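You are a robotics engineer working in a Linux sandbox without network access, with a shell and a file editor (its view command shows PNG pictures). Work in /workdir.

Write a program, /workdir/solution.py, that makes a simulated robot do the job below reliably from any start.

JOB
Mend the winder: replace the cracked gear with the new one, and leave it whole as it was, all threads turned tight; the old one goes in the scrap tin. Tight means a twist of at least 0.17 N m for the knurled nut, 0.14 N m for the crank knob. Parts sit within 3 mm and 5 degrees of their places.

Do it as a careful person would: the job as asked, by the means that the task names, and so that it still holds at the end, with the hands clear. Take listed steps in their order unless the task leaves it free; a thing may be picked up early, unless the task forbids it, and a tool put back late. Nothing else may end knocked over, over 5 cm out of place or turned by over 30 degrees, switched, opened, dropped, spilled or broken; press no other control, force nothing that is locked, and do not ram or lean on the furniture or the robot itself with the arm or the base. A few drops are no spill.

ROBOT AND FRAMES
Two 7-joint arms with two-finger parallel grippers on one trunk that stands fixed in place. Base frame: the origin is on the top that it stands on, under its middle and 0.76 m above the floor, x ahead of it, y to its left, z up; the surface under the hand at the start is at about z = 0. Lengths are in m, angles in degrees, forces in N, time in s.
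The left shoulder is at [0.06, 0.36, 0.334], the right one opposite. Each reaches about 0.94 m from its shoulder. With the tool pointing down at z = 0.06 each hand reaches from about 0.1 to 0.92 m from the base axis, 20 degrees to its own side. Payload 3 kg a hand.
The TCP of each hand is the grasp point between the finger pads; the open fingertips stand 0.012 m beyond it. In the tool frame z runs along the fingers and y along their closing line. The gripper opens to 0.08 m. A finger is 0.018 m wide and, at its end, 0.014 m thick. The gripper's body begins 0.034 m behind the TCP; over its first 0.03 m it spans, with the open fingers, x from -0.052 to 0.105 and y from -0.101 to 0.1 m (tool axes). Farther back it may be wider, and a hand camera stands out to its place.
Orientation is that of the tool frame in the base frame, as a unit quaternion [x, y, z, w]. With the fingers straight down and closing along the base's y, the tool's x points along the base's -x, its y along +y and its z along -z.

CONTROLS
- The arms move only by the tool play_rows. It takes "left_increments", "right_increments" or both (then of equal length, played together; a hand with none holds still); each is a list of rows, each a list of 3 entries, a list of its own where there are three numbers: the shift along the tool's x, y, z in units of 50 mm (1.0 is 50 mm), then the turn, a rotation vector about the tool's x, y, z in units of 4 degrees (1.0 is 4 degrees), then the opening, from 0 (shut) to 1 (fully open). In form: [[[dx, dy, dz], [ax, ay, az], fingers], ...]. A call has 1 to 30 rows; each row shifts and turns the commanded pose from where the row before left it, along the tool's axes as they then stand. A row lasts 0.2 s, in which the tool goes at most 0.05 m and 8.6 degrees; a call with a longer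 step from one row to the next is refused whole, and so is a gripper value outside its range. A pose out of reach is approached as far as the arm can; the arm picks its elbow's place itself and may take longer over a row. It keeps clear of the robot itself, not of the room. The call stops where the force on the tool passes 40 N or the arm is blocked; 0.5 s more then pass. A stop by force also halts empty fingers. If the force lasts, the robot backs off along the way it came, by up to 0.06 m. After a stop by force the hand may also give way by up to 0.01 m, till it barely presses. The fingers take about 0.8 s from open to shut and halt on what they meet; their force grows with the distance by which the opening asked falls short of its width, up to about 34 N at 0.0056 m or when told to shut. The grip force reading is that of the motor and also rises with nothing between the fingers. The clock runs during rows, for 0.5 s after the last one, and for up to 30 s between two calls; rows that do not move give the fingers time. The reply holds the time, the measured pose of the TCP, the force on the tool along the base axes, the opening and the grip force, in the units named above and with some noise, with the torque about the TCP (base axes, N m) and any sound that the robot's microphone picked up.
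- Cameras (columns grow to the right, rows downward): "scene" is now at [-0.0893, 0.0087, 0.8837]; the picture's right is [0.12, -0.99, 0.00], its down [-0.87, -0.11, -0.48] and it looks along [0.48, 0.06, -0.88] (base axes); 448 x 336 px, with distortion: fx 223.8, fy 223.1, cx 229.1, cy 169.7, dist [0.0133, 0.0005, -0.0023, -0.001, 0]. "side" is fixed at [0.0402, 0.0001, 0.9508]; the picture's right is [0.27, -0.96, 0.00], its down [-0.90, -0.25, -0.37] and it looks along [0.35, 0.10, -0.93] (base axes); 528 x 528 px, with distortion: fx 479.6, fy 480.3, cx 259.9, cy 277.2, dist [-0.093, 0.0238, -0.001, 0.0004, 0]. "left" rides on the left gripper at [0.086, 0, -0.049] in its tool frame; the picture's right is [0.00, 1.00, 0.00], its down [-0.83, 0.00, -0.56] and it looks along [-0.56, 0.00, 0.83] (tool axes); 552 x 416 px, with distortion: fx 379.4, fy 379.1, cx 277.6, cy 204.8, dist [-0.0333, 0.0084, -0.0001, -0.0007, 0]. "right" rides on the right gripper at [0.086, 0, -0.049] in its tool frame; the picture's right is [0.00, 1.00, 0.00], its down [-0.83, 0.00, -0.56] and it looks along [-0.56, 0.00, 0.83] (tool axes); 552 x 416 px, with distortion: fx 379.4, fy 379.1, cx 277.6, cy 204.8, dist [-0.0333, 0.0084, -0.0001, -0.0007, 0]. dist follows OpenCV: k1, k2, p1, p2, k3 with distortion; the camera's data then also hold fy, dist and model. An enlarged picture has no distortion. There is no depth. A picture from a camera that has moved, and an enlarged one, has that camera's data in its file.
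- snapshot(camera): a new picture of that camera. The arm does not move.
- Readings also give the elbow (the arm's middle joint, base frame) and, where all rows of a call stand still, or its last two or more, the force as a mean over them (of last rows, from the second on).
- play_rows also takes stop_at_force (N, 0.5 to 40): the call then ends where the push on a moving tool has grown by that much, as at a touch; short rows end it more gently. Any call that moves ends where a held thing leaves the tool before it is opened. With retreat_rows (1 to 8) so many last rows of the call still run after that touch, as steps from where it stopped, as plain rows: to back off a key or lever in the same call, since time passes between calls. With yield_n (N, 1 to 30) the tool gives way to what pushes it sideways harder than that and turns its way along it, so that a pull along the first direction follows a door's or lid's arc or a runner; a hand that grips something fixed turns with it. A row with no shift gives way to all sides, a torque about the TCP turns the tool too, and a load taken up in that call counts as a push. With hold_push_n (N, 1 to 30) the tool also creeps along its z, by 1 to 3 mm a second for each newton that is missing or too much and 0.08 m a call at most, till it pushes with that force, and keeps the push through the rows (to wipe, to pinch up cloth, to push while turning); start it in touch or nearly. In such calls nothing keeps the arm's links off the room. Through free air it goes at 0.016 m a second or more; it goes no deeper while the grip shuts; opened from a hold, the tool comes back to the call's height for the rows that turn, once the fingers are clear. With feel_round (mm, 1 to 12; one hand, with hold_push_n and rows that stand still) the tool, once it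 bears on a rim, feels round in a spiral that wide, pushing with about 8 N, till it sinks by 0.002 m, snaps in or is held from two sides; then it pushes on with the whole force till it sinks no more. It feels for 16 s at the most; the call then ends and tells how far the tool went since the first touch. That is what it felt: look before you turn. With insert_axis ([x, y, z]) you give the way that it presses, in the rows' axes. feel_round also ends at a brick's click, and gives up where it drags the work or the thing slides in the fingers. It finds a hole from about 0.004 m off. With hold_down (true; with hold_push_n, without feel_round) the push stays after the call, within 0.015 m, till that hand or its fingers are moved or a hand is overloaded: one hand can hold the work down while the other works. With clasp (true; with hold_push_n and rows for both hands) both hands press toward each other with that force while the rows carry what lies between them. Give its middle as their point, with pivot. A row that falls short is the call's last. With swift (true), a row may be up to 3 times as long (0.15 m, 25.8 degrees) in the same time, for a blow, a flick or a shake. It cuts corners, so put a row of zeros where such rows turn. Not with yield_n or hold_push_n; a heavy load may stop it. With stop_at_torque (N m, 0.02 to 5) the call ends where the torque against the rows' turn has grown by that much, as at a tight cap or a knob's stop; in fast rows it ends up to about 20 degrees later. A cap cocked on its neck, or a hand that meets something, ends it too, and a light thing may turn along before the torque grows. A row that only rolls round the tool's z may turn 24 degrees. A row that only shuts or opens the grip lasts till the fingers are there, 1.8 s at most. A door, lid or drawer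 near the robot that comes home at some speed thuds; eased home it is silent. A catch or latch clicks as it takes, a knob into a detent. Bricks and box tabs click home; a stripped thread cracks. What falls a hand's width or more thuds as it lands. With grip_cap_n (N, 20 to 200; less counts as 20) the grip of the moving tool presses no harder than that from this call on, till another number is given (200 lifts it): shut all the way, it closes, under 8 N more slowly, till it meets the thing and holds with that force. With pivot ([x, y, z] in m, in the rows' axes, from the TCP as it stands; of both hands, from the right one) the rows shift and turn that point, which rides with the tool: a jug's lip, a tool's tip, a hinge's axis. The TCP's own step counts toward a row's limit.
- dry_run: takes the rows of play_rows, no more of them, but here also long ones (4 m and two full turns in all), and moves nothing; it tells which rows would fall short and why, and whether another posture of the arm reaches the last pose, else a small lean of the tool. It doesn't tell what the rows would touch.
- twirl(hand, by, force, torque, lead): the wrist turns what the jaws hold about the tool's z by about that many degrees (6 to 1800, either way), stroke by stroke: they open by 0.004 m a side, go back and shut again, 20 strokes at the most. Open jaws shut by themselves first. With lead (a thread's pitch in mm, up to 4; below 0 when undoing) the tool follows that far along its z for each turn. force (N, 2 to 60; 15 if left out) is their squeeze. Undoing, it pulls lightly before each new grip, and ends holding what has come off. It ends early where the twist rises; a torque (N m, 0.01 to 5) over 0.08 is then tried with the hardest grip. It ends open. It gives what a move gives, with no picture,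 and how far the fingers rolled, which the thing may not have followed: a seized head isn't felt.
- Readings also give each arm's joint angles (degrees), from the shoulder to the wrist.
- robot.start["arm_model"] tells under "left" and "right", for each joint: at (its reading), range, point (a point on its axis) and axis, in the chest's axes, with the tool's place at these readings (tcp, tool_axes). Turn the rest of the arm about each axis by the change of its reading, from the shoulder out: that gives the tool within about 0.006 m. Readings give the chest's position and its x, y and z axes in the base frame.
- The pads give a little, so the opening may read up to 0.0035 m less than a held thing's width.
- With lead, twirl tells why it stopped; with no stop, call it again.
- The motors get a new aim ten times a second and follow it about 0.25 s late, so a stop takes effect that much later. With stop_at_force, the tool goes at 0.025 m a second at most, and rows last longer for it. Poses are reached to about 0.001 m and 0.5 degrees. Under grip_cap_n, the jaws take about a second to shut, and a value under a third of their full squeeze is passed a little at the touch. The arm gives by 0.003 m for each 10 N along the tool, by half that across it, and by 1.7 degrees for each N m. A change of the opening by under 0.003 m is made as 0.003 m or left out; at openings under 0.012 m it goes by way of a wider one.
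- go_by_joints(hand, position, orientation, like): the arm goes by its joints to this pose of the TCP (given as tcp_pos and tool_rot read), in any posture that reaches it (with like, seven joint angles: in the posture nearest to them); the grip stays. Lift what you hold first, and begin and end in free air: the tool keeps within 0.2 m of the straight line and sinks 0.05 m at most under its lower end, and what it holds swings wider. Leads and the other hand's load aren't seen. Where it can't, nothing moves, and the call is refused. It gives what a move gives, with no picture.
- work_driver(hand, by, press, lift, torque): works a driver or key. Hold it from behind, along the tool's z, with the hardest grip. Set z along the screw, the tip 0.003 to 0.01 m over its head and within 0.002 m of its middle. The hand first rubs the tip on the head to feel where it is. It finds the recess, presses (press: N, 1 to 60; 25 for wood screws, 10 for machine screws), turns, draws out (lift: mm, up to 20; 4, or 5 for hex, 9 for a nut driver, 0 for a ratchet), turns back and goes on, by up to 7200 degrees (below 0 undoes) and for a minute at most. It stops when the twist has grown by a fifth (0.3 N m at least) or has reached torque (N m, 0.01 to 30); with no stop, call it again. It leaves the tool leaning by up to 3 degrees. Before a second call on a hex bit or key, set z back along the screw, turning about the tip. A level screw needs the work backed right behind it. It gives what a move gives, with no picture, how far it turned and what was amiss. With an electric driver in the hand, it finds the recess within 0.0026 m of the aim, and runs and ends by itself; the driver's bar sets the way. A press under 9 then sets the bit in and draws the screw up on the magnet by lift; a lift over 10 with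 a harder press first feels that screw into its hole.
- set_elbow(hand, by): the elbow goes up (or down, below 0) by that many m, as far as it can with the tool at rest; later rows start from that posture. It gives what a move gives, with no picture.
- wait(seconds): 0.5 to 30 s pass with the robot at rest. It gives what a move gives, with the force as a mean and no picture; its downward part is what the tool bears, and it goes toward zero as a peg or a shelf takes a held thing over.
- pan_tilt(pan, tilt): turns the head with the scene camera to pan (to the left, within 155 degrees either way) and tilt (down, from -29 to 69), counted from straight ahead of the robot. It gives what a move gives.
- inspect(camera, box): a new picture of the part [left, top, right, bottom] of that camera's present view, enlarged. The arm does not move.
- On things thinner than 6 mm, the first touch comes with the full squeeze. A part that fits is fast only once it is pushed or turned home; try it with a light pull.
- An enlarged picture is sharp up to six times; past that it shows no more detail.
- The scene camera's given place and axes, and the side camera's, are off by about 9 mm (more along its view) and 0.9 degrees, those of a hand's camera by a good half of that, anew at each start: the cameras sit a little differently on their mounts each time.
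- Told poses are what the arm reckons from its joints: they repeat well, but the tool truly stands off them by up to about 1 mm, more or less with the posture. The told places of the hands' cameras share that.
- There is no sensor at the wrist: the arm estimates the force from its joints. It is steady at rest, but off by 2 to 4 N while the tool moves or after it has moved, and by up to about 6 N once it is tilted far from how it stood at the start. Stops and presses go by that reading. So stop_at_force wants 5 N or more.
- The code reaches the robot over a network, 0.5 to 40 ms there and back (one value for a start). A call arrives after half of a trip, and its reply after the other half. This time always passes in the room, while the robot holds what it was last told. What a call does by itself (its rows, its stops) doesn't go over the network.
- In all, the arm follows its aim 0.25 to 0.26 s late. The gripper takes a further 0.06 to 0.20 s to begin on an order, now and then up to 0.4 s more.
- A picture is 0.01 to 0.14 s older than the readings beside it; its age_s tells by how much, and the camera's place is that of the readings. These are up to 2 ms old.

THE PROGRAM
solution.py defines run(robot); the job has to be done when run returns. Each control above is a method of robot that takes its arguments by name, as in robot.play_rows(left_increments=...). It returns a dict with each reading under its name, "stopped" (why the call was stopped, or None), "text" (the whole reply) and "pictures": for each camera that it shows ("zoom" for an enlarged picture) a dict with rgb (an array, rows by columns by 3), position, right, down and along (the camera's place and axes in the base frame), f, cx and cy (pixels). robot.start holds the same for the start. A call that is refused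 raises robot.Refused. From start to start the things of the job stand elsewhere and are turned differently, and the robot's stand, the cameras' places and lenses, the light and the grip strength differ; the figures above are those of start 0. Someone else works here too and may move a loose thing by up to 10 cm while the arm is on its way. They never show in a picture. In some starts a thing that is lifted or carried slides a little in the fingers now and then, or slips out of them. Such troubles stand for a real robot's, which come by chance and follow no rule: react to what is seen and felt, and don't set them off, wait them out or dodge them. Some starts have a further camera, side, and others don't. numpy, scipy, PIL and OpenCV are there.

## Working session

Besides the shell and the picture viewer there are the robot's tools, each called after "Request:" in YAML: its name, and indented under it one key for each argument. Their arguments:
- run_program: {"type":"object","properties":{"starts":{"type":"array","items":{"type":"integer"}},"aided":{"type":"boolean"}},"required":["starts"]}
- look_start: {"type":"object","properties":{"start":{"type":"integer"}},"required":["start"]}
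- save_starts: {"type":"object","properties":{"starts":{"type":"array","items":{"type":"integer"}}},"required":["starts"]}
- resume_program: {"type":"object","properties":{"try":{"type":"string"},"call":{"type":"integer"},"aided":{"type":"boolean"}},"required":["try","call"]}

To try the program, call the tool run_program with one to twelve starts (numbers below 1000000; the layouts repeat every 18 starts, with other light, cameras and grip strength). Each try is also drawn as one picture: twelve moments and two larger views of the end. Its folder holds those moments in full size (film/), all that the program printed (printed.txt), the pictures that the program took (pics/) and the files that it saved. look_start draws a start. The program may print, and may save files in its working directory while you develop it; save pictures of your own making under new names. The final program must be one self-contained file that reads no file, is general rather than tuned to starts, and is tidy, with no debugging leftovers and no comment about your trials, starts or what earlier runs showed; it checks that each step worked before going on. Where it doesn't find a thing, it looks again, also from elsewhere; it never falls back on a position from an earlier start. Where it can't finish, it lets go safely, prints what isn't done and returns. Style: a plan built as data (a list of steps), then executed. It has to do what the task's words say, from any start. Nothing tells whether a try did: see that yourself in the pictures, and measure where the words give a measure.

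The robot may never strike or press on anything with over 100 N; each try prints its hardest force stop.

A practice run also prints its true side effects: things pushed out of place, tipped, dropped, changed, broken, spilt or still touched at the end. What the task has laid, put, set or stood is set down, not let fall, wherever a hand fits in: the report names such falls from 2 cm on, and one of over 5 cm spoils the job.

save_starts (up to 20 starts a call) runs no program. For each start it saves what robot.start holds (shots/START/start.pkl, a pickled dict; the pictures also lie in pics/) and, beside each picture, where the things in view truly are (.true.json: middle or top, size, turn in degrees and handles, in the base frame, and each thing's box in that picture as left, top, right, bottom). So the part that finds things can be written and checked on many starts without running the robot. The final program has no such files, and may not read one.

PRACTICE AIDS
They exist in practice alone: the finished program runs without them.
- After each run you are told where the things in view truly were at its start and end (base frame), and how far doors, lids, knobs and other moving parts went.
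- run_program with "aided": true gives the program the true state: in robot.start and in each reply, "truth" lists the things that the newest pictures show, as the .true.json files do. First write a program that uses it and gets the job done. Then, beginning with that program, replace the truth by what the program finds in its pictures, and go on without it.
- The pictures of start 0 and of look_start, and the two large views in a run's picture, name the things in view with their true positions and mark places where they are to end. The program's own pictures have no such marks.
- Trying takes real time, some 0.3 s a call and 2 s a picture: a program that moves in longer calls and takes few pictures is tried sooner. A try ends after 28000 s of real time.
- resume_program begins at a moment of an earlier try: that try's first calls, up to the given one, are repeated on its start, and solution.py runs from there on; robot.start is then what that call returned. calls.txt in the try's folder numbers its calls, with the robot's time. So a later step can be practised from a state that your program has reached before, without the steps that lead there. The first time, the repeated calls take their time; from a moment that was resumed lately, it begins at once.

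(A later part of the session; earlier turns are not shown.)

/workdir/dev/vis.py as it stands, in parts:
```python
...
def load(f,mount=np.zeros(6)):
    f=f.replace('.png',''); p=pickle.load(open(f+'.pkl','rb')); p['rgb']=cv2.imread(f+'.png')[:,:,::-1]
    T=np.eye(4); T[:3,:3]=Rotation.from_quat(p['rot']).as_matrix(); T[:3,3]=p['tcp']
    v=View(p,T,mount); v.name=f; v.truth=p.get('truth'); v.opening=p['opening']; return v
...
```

```bash
cd /workdir; cat dev/e7.py; echo -----; cat dev/e9.py; echo ----; cat dev/e11.py; echo; cat dev/t5.py; cat dev/mont.py; ls runs/007_start0 runs/009_start0 runs/010_start0 runs/008_start0
```

```text
def unscrew(A,c,z,y0,y1,tilt=0,safe=1400,turn=24,op=0.034):
    tot=0; span=y1-y0
    kw={'swift':True} if tilt else {}
    while tot<5000:
        A.hold(1,grip=0)
        z+=span/360*0.001
        A.to([c[0],c[1],z],y1,turn=turn); tot+=span
        if tot>safe or tot==span:
            z0=A.p[2]
            A.by(0.003).hold(1).play(free=False,**kw); A.show('pull %d rise %.1f'%(tot,1000*(A.p[2]-z0))); extra(A.last)
            if A.p[2]-z0>span/360*0.001+0.0017: return tot
            A.by(-0.003)
        A.hold(1,grip=op).to([c[0],c[1],z],y0,turn=turn).play(**kw)
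        if tot<=2*span: A.show('back')
def park(A,P,zc,yaw=0,op=0.045,zt=0.13):
    A.to([A.cp[0],A.cp[1],zt]).to([P[0],P[1],zt],yaw).to([P[0],P[1],zc+0.008]).play()
    A.by(-0.014,step=0.002).play(stop_at_force=5); A.show('set')
    A.hold(1,grip=op).to([P[0],P[1],zt]).play()

def arc(A,c,y1,tilt,dz=0,n=5):
    y0=A.yaw
    for k in range(1,n+1):
        y=y0+(y1-y0)*k/n
        A.to(c+[0,0,dz*k/n]-attitude(y,tilt).apply([0,0,0.007]),y,tilt,turn=25)
    return A
def run(robot):
    L=Arm(robot,'left'); A=Arm(robot,'right')
    W=np.array([0.355,0.18,0]); w=lambda u,v,z: W+[u,v,z]
    A.to(w(0,-.05,.15),90,grip=0.045).to(w(0,-.05,.085)).to(w(0,-.05,.0725),step=0.004).play(stop_at_force=8); A.show('crank')
    A.hold(1,grip=0).play(free=False); A.show('shut')
    A.by(0.025,step=0.003).play(stop_at_force=12); A.show('lift')
    A.to(w(0,-.05,.14)).to(yaw=0).play(); truth(keep('crankhand',A,robot.snapshot(camera='right')),'crank')
    park(A,w(0.135,-0.105,0),0.0245)
    truth(view(A,'crankpark',w(.11,-.105,.025),0.05),'crank')
    truth(view(A,'stud0',w(0,-.05,.065),0.025),'large')
    A.to(w(0,-.132,.15),0,grip=0.036).to(w(0,-.132,.08)).play()
    for dx in (0.004,0.002,0):
        A.to(w(dx,-.132,.075)).to(w(dx,-.132,.070)).hold(1).play(); A.show('open'); A.hold(3,grip=0).play(free=False); A.show('shut %g'%dx); A.hold(1,grip=0.036)
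    A.play()
    print('nut off at',unscrew(A,w(0,-.132,0),0.070,0,240,safe=1600))
    A.by(0.01,step=0.005).to(w(0,-.132,.14)).to(yaw=0).play(); truth(keep('nuthand',A,zoom_at(A,A.p,0.025)),'nut'); A.show()
    park(A,w(0.09,-0.19,0),0.022)
    truth(view(A,'nutpark',w(.09,-.19,.015),0.025),'nut')
    truth(view(A,'stud1',w(0,-.132,.06),0.025),'base')

    L.to([0.40,0.58,0.35],-90).to([0.40,0.58,0.16],-90,-35).play()
    A.to(w(0,0.132,.2),14.5,-12,grip=0.036).play()
    c=w(0,.132,.0638)
    A.to(c-attitude(14.5,-12).apply([0,0,0.007])+[0,0,0.03]).play()
    A.by(-0.03,step=0.005).play(stop_at_force=8); A.show('left nut')
    keep('side0',L,zoom_at(L,w(0.02,.132,.1),0.07))
    for y in (70,-40):
        arc(A,c,y,-12,n=14).play(stop_at_force=8); A.show('sweep'); keep('side%d'%y,L,zoom_at(L,w(0.02,.132,.1),0.07))
    tot=0
    while tot<3500:
        A.hold(1,grip=0); arc(A,c,70,-12,0.0003); c=c+[0,0,0.0003]; tot+=110
        if tot>1700 or tot==110:
            z0=A.p[2]; A.by(0.003).hold(1).play(free=False,swift=True); A.show('pull %d rise %.1f'%(tot,1000*(A.p[2]-z0)))
            if A.p[2]-z0>0.002 and A.F[2]>-2: break
            A.by(-0.003)
        A.hold(1,grip=0.034); arc(A,c,-40,-12).play(swift=True)
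        if tot<300: A.show('back')
    A.by(0.01,step=0.005).to(yaw=14.5).by(0.05).play(); truth(keep('nuthand2',A,zoom_at(A,A.p,0.025)),'nut'); A.show()
-----
def unscrew(A,c,z,y0,y1,tilt=0,safe=1400,turn=24,op=0.034):
    tot=0; span=y1-y0
    kw={'swift':True} if tilt else {}
    while tot<5000:
        A.hold(1,grip=0)
        z+=span/360*0.001
        A.to([c[0],c[1],z],y1,turn=turn); tot+=span
        if tot>safe or tot==span:
            z0=A.p[2]
            A.by(0.003).hold(1).play(free=False,**kw); A.show('pull %d rise %.1f'%(tot,1000*(A.p[2]-z0))); extra(A.last)
            if A.p[2]-z0>span/360*0.001+0.0017: return tot
            A.by(-0.003)
        A.hold(1,grip=op).to([c[0],c[1],z],y0,turn=turn).play(**kw)
        if tot<=2*span: A.show('back')
def park(A,P,zc,yaw=0,op=0.045,zt=0.13):
    A.to([A.cp[0],A.cp[1],zt]).to([P[0],P[1],zt],yaw).to([P[0],P[1],zc+0.008]).play()
    A.by(-0.014,step=0.002).play(stop_at_force=5); A.show('set')
    A.hold(1,grip=op).to([P[0],P[1],zt]).play()

def arc(A,c,y1,tilt,dz=0,n=5):
    y0=A.yaw
    for k in range(1,n+1):
        y=y0+(y1-y0)*k/n
        A.to(c+[0,0,dz*k/n]-attitude(y,tilt).apply([0,0,0.007]),y,tilt,turn=25)
    return A


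def run(robot):
    L=Arm(robot,'left'); A=Arm(robot,'right')
    W=np.array([0.355,0.1795,0]); w=lambda u,v,z: W+[u,v,z]
    A.to(w(-.03,0,.25),0).play()
    truth(view(A,'platepark',w(-.105,0,.015),0.2,0,h=0.25,tilt=34),'plate','gear')
    A.to(w(-.03,0,.2),0,0).play()
    truth(view(A,'gears0',w(0,.0,.04),0.09,0,h=0.12))
    truth(view(A,'old0',w(0,.021,.04),0.04,0,h=0.11))
    truth(view(A,'old1',w(0,.021,.04),0.04,90,h=0.11))
    A.to(w(0,.021,.14),90,grip=0.032).to(w(0,.021,.065)).play()
    A.to(w(0,.021,.0495),step=0.004).play(stop_at_force=8); A.show('gear')
    A.hold(1,grip=0).play(free=False); A.show('shut')
    A.by(0.02,step=0.002).play(stop_at_force=15); A.show('lift')
    A.by(0.06).play(); truth(keep('oldhand',A,zoom_at(A,A.p-[0,0,.012],0.035)),'gear')
    park(A,w(0.09,-0.279,0),0.0375,90,op=0.032,zt=0.15)
    truth(view(A,'tin1',w(.09,-.279,.02),0.08,0),'crack')
    truth(view(A,'pin0',w(0,.021,.035),0.04,0,h=0.11))
    truth(view(A,'pin1',w(0,.021,.035),0.04,90,h=0.11))
    truth(view(A,'new1',w(-.06,-.25,.02),0.04,90),'new')
    A.to(w(-.06,-.2495,.12),90,grip=0.032).to(w(-.06,-.2495,.05)).play()
    A.to(w(-.06,-.2495,.0335),step=0.004).play(stop_at_force=8); A.show('gear')
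    A.hold(1,grip=0).play(free=False); A.show('shut')
    A.by(0.09).play(); truth(keep('newhand',A,zoom_at(A,A.p-[0,0,.012],0.035)),'new')
    A.to(w(0,.021,.125)).to(w(0,.021,.07)).hold(1).play(); A.show('over')
    A.by(-0.025,step=0.002).play(stop_at_force=6); A.show('in')
    truth(keep('newin',A,robot.snapshot(camera='right')),'gear')

    A.hold(1,grip=0.032).by(0.1).play()
    truth(view(A,'new2',w(0,.021,.04),0.04,0,h=0.11),'gear')
    A.to(w(-.104,0,.13),90,grip=0.052).to(w(-.104,0,.035)).to(w(-.104,0,.0215),step=0.004).hold(1,grip=0).play(free=False); A.show('plate')
    A.to(w(-.104,0,.11)).to(w(0,0,.11)).hold(1).play(); truth(keep('platehand2',A,robot.snapshot(camera='right')),'plate')
    keep('platehand3',A,zoom_at(A,A.p+[0,-.04,-0.004],0.03))
    A.to(w(0,0,.088),step=0.005).play(); A.show('over')
    A.by(-0.034,step=0.002).play(stop_at_force=7); A.show('plate in')
    truth(keep('platein',A,robot.snapshot(camera='right')),'plate')
    A.hold(1,grip=0.052).by(0.08).play()
    P=w(.089,-.1895,0)
    A.to(P+[0,0,.14],0,grip=0.03).to(P+[0,0,.035]).to(P+[0,0,.022],step=0.004).hold(1,grip=0).play(free=False); A.show('nut')
    A.to(P+[0,0,.12]).to(w(0,-.132,.12),240).to(w(0,-.132,.088),step=0.006).hold(1).play(); A.show('over'); truth(keep('nutover',A,robot.snapshot(camera='right')),'nut')
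    A.by(-0.016,step=0.002).play(stop_at_force=5); A.show('nut on')
    z=A.p[2]; c=w(0,-.132,0)
    for k in range(8):
        z-=0.00067
        A.hold(1,grip=0).to(c+[0,0,z-0.001],0,turn=24).play(free=False,grip_cap_n=20); A.show('on %d'%k)
        if k==1: A.by(0.004).hold(1).play(free=False); A.show('pull'); A.by(-0.004)
        A.hold(1,grip=0.034).to(c+[0,0,z],240,turn=24).play()
    truth(keep('nutdown',A,zoom_at(A,A.p,0.025)),'nut')
    for k in range(6):
        A.hold(1,grip=0).to(c+[0,0,A.p[2]-0.0006],0,turn=8).play(free=False,stop_at_torque=0.12); A.show('tight %d'%k); extra(A.last)
        if A.last['stopped']: break
        A.hold(1,grip=0.034).to(yaw=240,turn=24).play()
    A.rebase(); A.tilt=0; A.cR=attitude(A.yaw)
    A.hold(3).play(free=False); A.show('held')
    A.hold(3,grip=0.034).play(free=False); A.show('released'); truth(keep('nuttight',A,zoom_at(A,A.p,0.025)),'nut')
    A.to(yaw=150).hold(1).play(); A.to(yaw=120,turn=4).hold(3).play(); A.show('free')
    A.hold(3,grip=0).play(free=False); A.show('shut20')
    for k in range(6):
        A.to(yaw=A.yaw-1).hold(3).play(free=False); A.show('step'); extra(A.last)
    A.to(yaw=A.yaw-20,turn=4).hold(3).play(free=False); A.show('slip20'); extra(A.last); truth(keep('nuttight2',A,zoom_at(A,A.p,0.025)),'nut','base')
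    A.hold(3,grip=0.034).play(free=False); A.show('released')
    A.hold(3,grip=0).play(free=False,grip_cap_n=200); A.show('shut34')
    for k in range(3):
        A.to(yaw=A.yaw-10,turn=4).hold(3).play(free=False); A.show('slip34'); extra(A.last)
    truth(keep('nuttight3',A,zoom_at(A,A.p,0.025)),'nut','base')
    A.hold(3,grip=0.034).play(free=False); A.show('released')
----

def arc(A,c,y1,tilt,dz=0,n=5):
    y0=A.yaw
    for k in range(1,n+1):
        y=y0+(y1-y0)*k/n
        A.to(c+[0,0,dz*k/n]-attitude(y,tilt).apply([0,0,0.007]),y,tilt,turn=25)
    return A
def run(robot):
    L=Arm(robot,'left'); A=Arm(robot,'right')
    W=tpos(robot.start,'bridge plate')*[1,1,0]; w=lambda u,v,z: W+[u,v,z]
    def m(tag): print(tag,'t%.0f'%A.last['time'],'y%.1f'%A.angles()[0],'cmd%.1f'%A.yaw,'M',A.M,'op',A.rd('opening'),A.rd('grip_force'),A.p,A.F,'STOP '+str(A.last['stopped'])[:80] if A.last['stopped'] else '',[l[:100] for l in A.last['text'].split('\n') if 'sound' in l or 'heard' in l or 'micro' in l])
    L.to([0.40,0.58,0.38],step=0.04).play()
    A.to(w(0,.064,.33),0,step=0.04,grip=0.06).to(w(0,.064,.19)).to(w(0,.064,.135),step=0.01).hold(1,grip=0).play(free=False); m('cone')
    A.by(0.06,step=0.01).to(w(0.135,.03,.195)).to(w(0.135,.03,.095),step=0.012).play()
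    A.by(-0.014,step=0.002).play(stop_at_force=5); A.hold(1,grip=0.06).by(0.11).play()
    c=w(0,-.05,0); z=0.0845
    A.to(c+[0,0,.19],grip=0.034).to(yaw=90).to(c+[0,0,0.1]).to(c+[0,0,z],step=0.005).hold(3).play(); m('open')
    A.to(yaw=100,turn=5).hold(3).play(); m('free+')
    A.hold(3,grip=0).play(free=False); m('shut')
    for k in range(8):
        A.to(yaw=A.yaw+2).hold(3).play(free=False); m('undo')
    A.to(yaw=A.yaw+100).hold(3).play(free=False); m('undo100'); truth(keep('k0',A,zoom_at(A,A.p,0.025)),'knob','large')
    A.hold(3,grip=0.034).play(free=False); m('released')
    A.to(yaw=A.yaw-10,turn=5).hold(3).play(); m('free-')
    A.hold(3,grip=0).play(free=False,grip_cap_n=20); m('shut20')
    for k in range(30):
        A.to(yaw=A.yaw-5).hold(3).play(free=False); m('tight')
    truth(keep('k1',A,zoom_at(A,A.p,0.025)),'knob','large')
    A.hold(3,grip=0.034).play(free=False); m('released')
    A.to(c+[0,0,z],210).to(yaw=200,turn=5).hold(3).play(); m('free-')
    A.hold(3,grip=0).play(free=False,grip_cap_n=200); m('shut34')
    for k in range(8):
        A.to(yaw=A.yaw-3).hold(3).play(free=False); m('tight34')
    for k in range(3):
        A.to(yaw=A.yaw-20,turn=10).hold(3).play(free=False); m('slip34')
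    truth(keep('k2',A,zoom_at(A,A.p,0.025)),'knob','large','bridge')
    A.hold(3,grip=0.034).play(free=False); m('released')
    A.to(c+[0,0,z],100).to(yaw=110,turn=5).hold(3).play(); m('free+')
    A.hold(3,grip=0).play(free=False); m('shut')
    for k in range(8):
        A.to(yaw=A.yaw+3).hold(3).play(free=False); m('undo')
    truth(keep('k3',A,zoom_at(A,A.p,0.025)),'knob','large','bridge')
    A.hold(3,grip=0.034).play(free=False); m('released')
    A.to(c+[0,0,.2]).to(w(0,.132,.2),14.5,-12).play()
    c=w(0,.132,.0638)
    A.to(c-attitude(14.5,-12).apply([0,0,0.007])+[0,0,0.03]).play()
    A.by(-0.03,step=0.005).play(stop_at_force=8); m('left nut')
    arc(A,c,-30,-12,n=3); arc(A,c,-20,-12,n=2).hold(3).play(swift=True); m('free+')
    A.hold(3,grip=0).play(free=False); m('shut')
    for k in range(6):
        arc(A,c,A.yaw+2,-12,n=1).hold(3).play(free=False); m('undo')
    arc(A,c,60,-12,n=4).hold(3).play(free=False,swift=True); m('undone'); truth(keep('n0',A,zoom_at(A,A.p,0.025)),'nut')
    A.hold(3,grip=0.034).play(free=False); m('released')
    arc(A,c,70,-12,n=1);arc(A,c,65,-12,n=1).hold(3).play(swift=True); m('free-')
    A.hold(3,grip=0).play(free=False,grip_cap_n=20); m('shut20')
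    for k in range(20):
        arc(A,c,A.yaw-5,-12,n=1).hold(3).play(free=False); m('tight')
    truth(keep('n1',A,zoom_at(A,A.p,0.025)),'nut','bridge')
    A.hold(3,grip=0.034).play(free=False); m('released')
    arc(A,c,70,-12,n=5);arc(A,c,65,-12,n=1).hold(3).play(swift=True); m('free-')
    A.hold(3,grip=0).play(free=False,grip_cap_n=200); m('shut34')
    for k in range(8):
        arc(A,c,A.yaw-3,-12,n=1).hold(3).play(free=False); m('tight34')
    for k in range(3):
        arc(A,c,A.yaw-20,-12,n=3).hold(3).play(free=False); m('slip34')
    truth(keep('n2',A,zoom_at(A,A.p,0.025)),'nut','bridge')
    A.hold(3,grip=0.034).play(free=False); m('released')
    A.by(0.13).play()

exec(open('/workdir/dev/dims.py').read())
import copy
def shifted(shape,dv,dz):
    out=[]
    for s in shape:
        s=copy.copy(s); s.at=s.at+[0,dv*MM]; s.heights=s.heights+dz*MM; s.rings=[(p+[0,dv*MM,dz*MM],w) for p,w in s.rings]; out.append(s)
    return out
shape=shifted(PLATE[:1],0,38)+shifted(NUT,-132,48)+shifted(NUT,132,48)
for st in (0,8):
  for sel in (list(range(10))+['nutR0','crank0'],range(10),[2,3,5,7,9],[0,2,5,7,'nutR0']):
    vs=[load(f'runs/007_start{st}/'+(f'cal{i}' if type(i)==int else i)) for i in sel]
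    c=[t['centre'] for t in vs[0].truth if t['name']=='bridge plate'][0]
    W_=frame(c[0],c[1],0.008)
    for v in vs: v.clutter=[(CONE,W_@frame(0,.0643,.049)),(CRANK,W_@frame(0,-.05,.048)),(KNOB,W_@frame(0,-.05,.062))]+fingers(v)
    t=time.time(); m,P,s=calibrate(vs,shape,W_); print(st,len(vs),np.round(m*[1e3,1e3,1e3,1,1,1],2),show(P),round(s,2))
    if len(vs)==12:
        np.save(f'dev/mount{st}.npy',m); M[st]=m
        for v in vs: Q,s=refine([v],shape,P); print('  ',v.name[-5:],np.round(v.tool[:3,3],3),show(inverse(P)@Q),round(s,2))
for n,sh,p in [('7/new0',GEAR,w(-60,-250,0)),('10/new1',GEAR,w(-60,-250,0)),('10/old0',GEAR,w(0,21,16)),('10/old1',GEAR,w(0,21,16)),('10/pin0',LARGE_GEAR,w(0,-50,16)),('10/pin1',LARGE_GEAR,w(0,-50,16)),('10/pin0',SMALL_GEAR,w(0,64,16)),('10/pin1',SMALL_GEAR,w(0,64,16))]:
    v=L(n); Q,s=refine([v],sh,capture(v,sh,p,.003)); print(n,show(Q),round(s,2))
PL=[block(0,10,(36,296))]
def cl(n,plate=True):
    v=L(n); v.clutter=[(PL,w(0,0,38))] if plate else []
    v.clutter+=fingers(v); return v
ims=[]
def tin(a,c,h,c0): return [Solid((0,c0-3),(3,c0),(h-2,c),(h,c-1),core=(a-2*c,a-2*c))]
ims+=fitdims(tin,dict(a=100,c=11.5,h=22,c0=11),[(cl('7/tin0',0),w(90,-275,0)),(cl('10/tin1',0),w(90,-279,0)),(cl('7/cal8',0),w(90,-275,0)),(cl('7/cal2',0),w(90,-275,0))],spans=(1.5,1.5,1,1,.7,.5),capt=0.002,freedom=np.array([.001,.001,.0002,.1,.1,2]))
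def base(a,b,c,sh,st,ph,ih,it):
    return [Solid((0, c-2.9), (0.4, c-1.5), (1.5, c-.4), (3, c), (13, c), (14.5, c-.4), (15.6, c-1.5), (16, c-2.9),core=(a-2*c,b-2*c)),BASE[1],BASE[2],stud(132,38,sh,st),stud(-132,38,sh,st),stud(-50,61,ph,st),stud(21,16,ih,it)]
G=[(LARGE_GEAR,w(0,-50,16)),(SMALL_GEAR,w(0,64,16))]
def cg(n,p,idl=True):
    v=cl(n,p); v.clutter+=G+([(GEAR,w(0,21,16))] if idl else []); return (v,frame(.3548,.1791,.0083),np.array([.0003,.0003,.0002,.05,.05,.1]))
ims+=fitdims(base,dict(a=115,b=310,c=3.1,sh=59,st=2,ph=72,ih=37,it=1.5),[cg('9/plate0',1),cg('10/platepark',0),cg('8/stud1',1),cg('9/stud2',1),cg('10/gears0',0),cg('10/pin0',0,0),cg('10/pin1',0,0),cg('8/stud0',1)],capt=0.0003,spans=(1.5,1.5,1,1,.7,.5))
sheet(ims,'v/a.png',4,490)
import sys,cv2,numpy as np,glob
def mont(out,files,cols=3,w=552,h=416,gain=True,label=True):
    ims=[]
    for f in files:
        i=cv2.imread(f)
        s=min(w/i.shape[1],h/i.shape[0])
        i=cv2.resize(i,None,fx=s,fy=s,interpolation=cv2.INTER_CUBIC if s>1 else cv2.INTER_AREA)
        if gain: i=(255*(i/255.)**0.7).astype(np.uint8)
        c=np.zeros((h,w,3),np.uint8); c[:min(h,i.shape[0]),:min(w,i.shape[1])]=i[:h,:w]
        if label: cv2.putText(c,'/'.join(f.split('/')[-3::2])[-30:-4],(3,13),0,0.45,(0,255,255),1)
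        ims.append(c)
    while len(ims)%cols: ims.append(np.zeros((h,w,3),np.uint8))
    cv2.imwrite(out,np.vstack([np.hstack(ims[r:r+cols]) for r in range(0,len(ims),cols)]))
if __name__=='__main__':
    out,cols,w=sys.argv[1],int(sys.argv[2]),int(sys.argv[3])
    mont(out,sys.argv[4:],cols,w,int(w*416/552))
runs/007_start0:
cal0.pkl
cal0.png
cal1.pkl
cal1.png
cal2.pkl
cal2.png
cal3.pkl
cal3.png
cal4.pkl
cal4.png
cal5.pkl
cal5.png
cal6.pkl
cal6.png
cal7.pkl
cal7.png
cal8.pkl
cal8.png
cal9.pkl
cal9.png
calls.txt
cone0.pkl
cone0.png
conehand.pkl
conehand.png
crank0.pkl
crank0.png
crank1.pkl
crank1.png
film
film.png
knobhand.pkl
knobhand.png
knobpark.pkl
knobpark.png
new0.pkl
new0.png
nutR0.pkl
nutR0.png
pics
printed.txt
rod0.pkl
rod0.png
solution.py
stub0.pkl
stub0.png
tin0.pkl
tin0.png

runs/008_start0:
calls.txt
crankhand.pkl
crankhand.png
crankpark.pkl
crankpark.png
film
film.png
nuthand.pkl
nuthand.png
nuthand2.pkl
nuthand2.png
nutpark.pkl
nutpark.png
pics
printed.txt
side-40.pkl
side-40.png
side0.pkl
side0.png
side70.pkl
side70.png
solution.py
stud0.pkl
stud0.png
stud1.pkl
stud1.png

runs/009_start0:
calls.txt
film
film.png
nutpark2.pkl
nutpark2.png
pics
plate0.pkl
plate0.png
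platehand.pkl
platehand.png
printed.txt
solution.py
stud2.pkl
stud2.png

runs/010_start0:
calls.txt
film
film.png
gears0.pkl
gears0.png
new1.pkl
new1.png
new2.pkl
new2.png
newhand.pkl
newhand.png
newin.pkl
newin.png
nutdown.pkl
nutdown.png
nutover.pkl
nutover.png
nuttight.pkl
nuttight.png
old0.pkl
old0.png
old1.pkl
old1.png
oldhand.pkl
oldhand.png
pics
pin0.pkl
pin0.png
pin1.pkl
pin1.png
platehand2.pkl
platehand2.png
platehand3.pkl
platehand3.png
platein.pkl
platein.png
platepark.pkl
platepark.png
printed.txt
solution.py
tin1.pkl
tin1.png
```

View /workdir/start0/pics/000_scene.png

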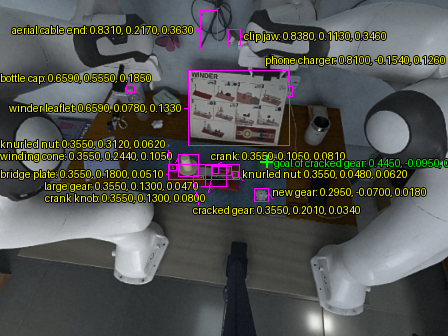

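View /workdir/start0/pics/000_side.png

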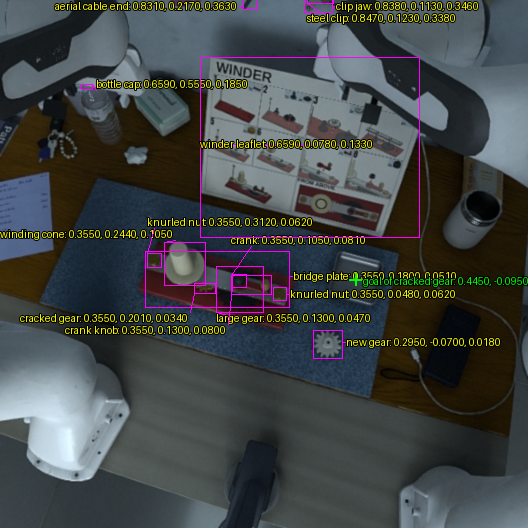

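```bash
cd /workdir; python3 dev/mont.py v/a.png 4 460 runs/007_start0/cal{0,2,5,7,8}.png runs/007_start0/{cone0,conehand,crank0,knobhand,knobpark,stub0,tin0}.png runs/008_start0/{crankhand,crankpark,nuthand,nutpark}.png; ls shots/0 shots/0/pics; python3 -c "
import pickle
s=pickle.load(open('shots/0/start.pkl','rb'))
print(s.keys()); print({k:(v.keys()) for k,v in s['pictures'].items()})
"; cat shots/0/pics/*scene*.true.json | head -c 3000
```

```text
shots/0:
pics
start.pkl

shots/0/pics:
000_left.json
000_left.png
000_left.true.json
000_right.json
000_right.png
000_right.true.json
000_scene.json
000_scene.png
000_scene.true.json
000_side.json
000_side.png
000_side.true.json
dict_keys(['stopped', 'text', 'time', 'left_tcp_pos', 'left_tool_rot', 'left_contact_force', 'left_moment', 'left_opening', 'left_grip_force', 'left_joint angles', 'left_elbow', 'right_tcp_pos', 'right_tool_rot', 'right_contact_force', 'right_moment', 'right_opening', 'right_grip_force', 'right_joint angles', 'right_elbow', 'chest position', 'chest axes', 'head pan, tilt', 'pictures', 'arm_model'])
{'scene': dict_keys(['position', 'right', 'down', 'along', 'f', 'cx', 'cy', 'fy', 'dist', 'model', 'age_s', 'rgb']), 'right': dict_keys(['position', 'right', 'down', 'along', 'f', 'cx', 'cy', 'fy', 'dist', 'model', 'age_s', 'rgb']), 'left': dict_keys(['position', 'right', 'down', 'along', 'f', 'cx', 'cy', 'fy', 'dist', 'model', 'age_s', 'rgb']), 'side': dict_keys(['position', 'right', 'down', 'along', 'f', 'cx', 'cy', 'fy', 'dist', 'model', 'age_s', 'rgb'])}
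{"time_s": 0.0, "things": [{"name": "large gear", "centre": [0.355, 0.13, 0.047], "size": [0.097, 0.097, 0.045], "yaw": -90.0, "tilt": 0, "foot_top_z": [0.024, 0.069], "box": [205, 165, 226, 186]}, {"name": "new gear", "centre": [0.295, -0.07, 0.018], "size": [0.055, 0.054, 0.02], "yaw": -90.0, "tilt": 0, "foot_top_z": [0.008, 0.029], "box": [254, 188, 268, 201]}, {"name": "bridge plate", "centre": [0.355, 0.18, 0.051], "size": [0.296, 0.036, 0.01], "yaw": -90.0, "tilt": 0, "foot_top_z": [0.046, 0.056], "box": [168, 164, 239, 179]}, {"name": "crank", "centre": [0.355, 0.105, 0.081], "size": [0.079, 0.031, 0.048], "yaw": -90.0, "tilt": 1, "foot_top_z": [0.056, 0.106], "box": [211, 166, 231, 175]}, {"name": "winding cone", "centre": [0.355, 0.244, 0.105], "size": [0.08, 0.08, 0.095], "yaw": -90.0, "tilt": 0, "foot_top_z": [0.057, 0.152], "box": [178, 154, 198, 176]}, {"name": "knurled nut", "centre": [0.355, 0.312, 0.062], "size": [0.025, 0.025, 0.012], "yaw": -90.0, "tilt": 0, "foot_top_z": [0.056, 0.068], "box": [169, 164, 176, 170]}, {"name": "knurled nut", "centre": [0.355, 0.048, 0.062], "size": [0.025, 0.025, 0.012], "yaw": -90.0, "tilt": 0, "foot_top_z": [0.056, 0.068], "box": [232, 171, 238, 177]}, {"name": "crank knob", "centre": [0.355, 0.13, 0.08], "size": [0.025, 0.025, 0.019], "yaw": -90.0, "tilt": 0, "foot_top_z": [0.07, 0.089], "box": [212, 166, 218, 173]}, {"name": "cracked gear", "centre": [0.355, 0.201, 0.034], "size": [0.055, 0.054, 0.02], "yaw": -90.0, "tilt": 0, "foot_top_z": [0.024, 0.045], "box": [193, 175, 203, 179]}, {"name": "scrap tin", "top": [0.445, -0.095, 0.012], "size": [0.092, 0.092], "yaw": -90.0}, {"name": "clip jaw", "centre": [0.838, 0.113, 0.346], "moves": "turns", "axis": [-0.02, -0.72, -0.69], "pivot": [0.842, 0.117, 0.344], "now": 1.9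, "shut_open": [-18.0, 28.0], "box": [228, 29, 240, 45]}, {"name": "steel clip", "centre": [0.847, 0.123, 0.338], "size": [0.05, 0.051, 0.014], "yaw": -92.0, "tilt": 89, "foot_top_z": [0.303, 0.374]}, {"name": "bottle cap", "centre": [0.659, 0.555, 0.185], "size": [0.03, 0.03, 0.012], "yaw": -78.0, "tilt": 0, "foot_top_z": [0.179, 0.191], "box": [126, 85, 134, 92]}, {"name": "winder leaflet", "centre": [0.659, 0.078, 0.133], "size": [0.42, 0.193, 0.265], "yaw": -90.0, "tilt": 0, "foot_top_z": [0.0, 0.265], "box": [188, 70, 289, 145]}, {"name": "phone charger", "centre": [0.81, -0.154, 0.126], "size": [0.036, 0.026, 0.056], "yaw": -90.0, "tilt": 90, "foot_top_z": [0.113, 0.139], "box": [287, 86, 292, 96]}, {"name": "aerial cable end", "centre": [0.831, 0.217, 0.363], "corners": [[0.835, 0.257, 0.289], [0.835, 0.257, 0.289], [0.829, 0.181, 0.439], [0.829, 0.181, 0.439]], "top_z": 0.439, "box": [200, 10, 217, 49]}]}
```

View /workdir/v/a.png

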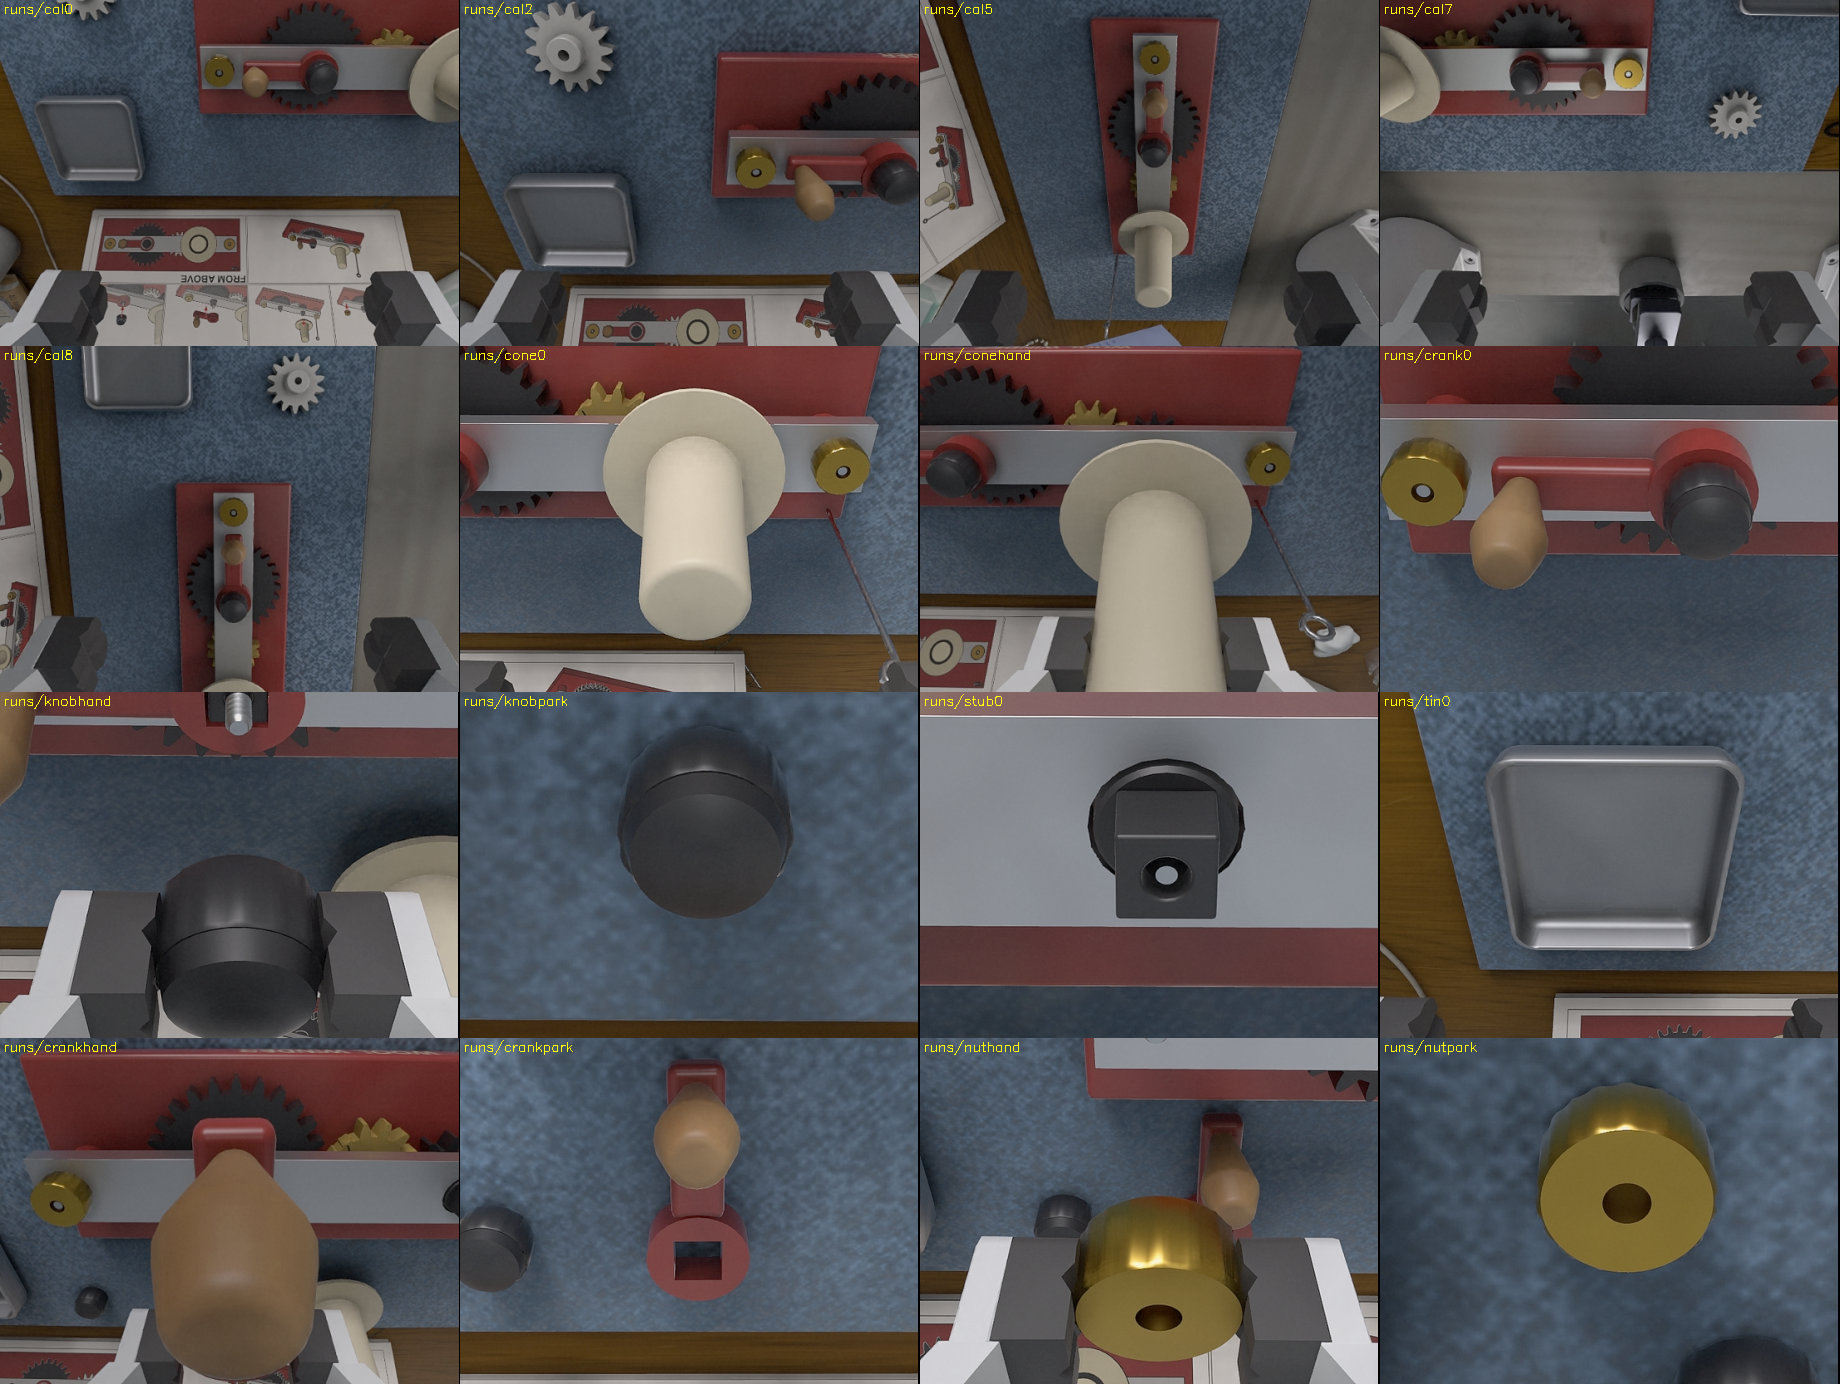

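```bash
cd /workdir; python3 - <<'E'
import json,pickle,numpy as np
for s in range(18):
    t={}
    for cam in('scene','right','left','side'):
        try:
            for x in json.load(open(f'shots/{s}/pics/000_{cam}.true.json'))['things']: t.setdefault(x['name'],x)
        except FileNotFoundError: pass
    p=np.array(t['bridge plate']['centre'])
    st=pickle.load(open(f'shots/{s}/start.pkl','rb'))
    rel=lambda n,k='centre': np.round((np.array(t[n][k])-p)[:2]*1000).astype(int).tolist() if n in t else None
    print(s,p[:2],t['bridge plate']['yaw'],'new',rel('new gear'),t.get('new gear',{}).get('yaw'),'tin',rel('scrap tin','top'),t.get('scrap tin',{}).get('yaw'),'crank',rel('crank'),t['crank']['yaw'],'leaf',rel('winder leaflet'),'pan',st['head pan, tilt'],list(st['pictures']), st['chest position'])
E
python3 dev/mont.py v/a.png 4 448 shots/{0,3,5,7,8,11,14,17}/pics/000_scene.png
```

```text
0 [0.355 0.18 ] -90.0 new [-60, -250] -90.0 tin [90, -275] -90.0 crank [0, -75] -90.0 leaf [304, -102] pan [7.0, 61.4] ['scene', 'right', 'left', 'side'] [-0.0, 0.0002, 0.334]
1 [0.305 0.18 ] -90.0 new [-60, -250] -90.0 tin [90, -275] -90.0 crank [0, -75] -90.0 leaf None pan [16.4, 64.5] ['scene', 'right', 'left', 'side'] [-0.0001, -0.0001, 0.3338]
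2 [0.355 0.13 ] -90.0 new [-60, -250] -90.0 tin [90, -275] -90.0 crank [0, -75] -90.0 leaf None pan [5.6, 61.6] ['scene', 'right', 'left', 'side'] [-0.0, -0.0001, 0.334]
3 [0.355 0.08 ] -90.0 new [-60, -250] -90.0 tin [90, -275] -90.0 crank [0, -75] -90.0 leaf [301, -24] pan [-7.1, 60.7] ['scene', 'right', 'left', 'side'] [0.0, 0.0, 0.3339]
4 [0.305 0.18 ] -90.0 new [-60, -250] -90.0 tin [90, -275] -90.0 crank [0, -75] -90.0 leaf None pan [4.3, 64.4] ['scene', 'right', 'left', 'side'] [0.0, 0.0, 0.334]
5 [0.355 0.13 ] -90.0 new [-60, -250] -90.0 tin [90, -275] -90.0 crank [0, -75] -90.0 leaf None pan [4.7, 61.9] ['scene', 'right', 'left', 'side'] [0.0001, 0.0001, 0.3341]
6 [0.355 0.18 ] -90.0 new [-60, -250] -90.0 tin [90, -275] -90.0 crank [0, -75] -90.0 leaf None pan [10.7, 60.3] ['scene', 'right', 'left', 'side'] [-0.0, -0.0, 0.334]
7 [0.305 0.13 ] -90.0 new [-137, -254] 7.0 tin [90, -275] -90.0 crank [0, -75] -90.0 leaf None pan [-1.5, 66.0] ['scene', 'right', 'left', 'side'] [0.0001, -0.0001, 0.3339]
8 [0.305 0.13 ] -90.0 new [-60, -250] -90.0 tin [90, -275] -90.0 crank [0, -75] -90.0 leaf [309, -49] pan [6.8, 64.8] ['scene', 'right', 'left', 'side'] [-0.0002, 0.0001, 0.334]
9 [0.355 0.18 ] -90.0 new [-60, -250] -90.0 tin [90, -275] -90.0 crank [0, -75] -90.0 leaf [299, -49] pan [7.7, 61.2] ['scene', 'right', 'left', 'side'] [-0.0, 0.0002, 0.334]
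10 [0.355 0.18 ] -90.0 new [-60, -250] -90.0 tin [90, -275] -90.0 crank [0, -75] -90.0 leaf None pan [20.0, 63.0] ['scene', 'right', 'left', 'side'] [0.0001, 0.0, 0.3339]
11 [0.305 0.13 ] -90.0 new [-60, -250] -90.0 tin [90, -275] -90.0 crank [0, -75] -90.0 leaf None pan [14.5, 65.1] ['scene', 'right', 'left', 'side'] [-0.0001, 0.0, 0.3339]
12 [0.355 0.08 ] -90.0 new [-60, -250] -90.0 tin [90, -275] -90.0 crank [0, -75] -90.0 leaf [297, -52] pan [-18.2, 58.2] ['scene', 'right', 'left', 'side'] [0.0001, -0.0, 0.3339]
13 [0.355 0.08 ] -90.0 new [-60, -250] -90.0 tin [90, -275] -90.0 crank [0, -75] -90.0 leaf None pan [-4.8, 60.5] ['scene', 'right', 'left', 'side'] [-0.0, -0.0001, 0.334]
14 [0.355 0.08 ] -90.0 new [-138, -236] 2.0 tin [90, -275] -90.0 crank [0, -75] -90.0 leaf None pan [-4.9, 62.8] ['scene', 'right', 'left', 'side'] [-0.0001, 0.0, 0.3341]
15 [0.355 0.08 ] -90.0 new [-60, -250] -90.0 tin [90, -275] -90.0 crank [0, -75] -90.0 leaf None pan [5.9, 62.5] ['scene', 'right', 'left', 'side'] [-0.0001, 0.0, 0.3339]
16 [0.355 0.18 ] -90.0 new [-60, -250] -90.0 tin [90, -275] -90.0 crank [0, -75] -90.0 leaf None pan [7.0, 57.7] ['scene', 'right', 'left', 'side'] [-0.0002, -0.0, 0.334]
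17 [0.355 0.03 ] -90.0 new [-60, -250] -90.0 tin [90, -275] -90.0 crank [0, -75] -90.0 leaf None pan [2.7, 63.1] ['scene', 'right', 'left', 'side'] [0.0001, -0.0, 0.3341]
```

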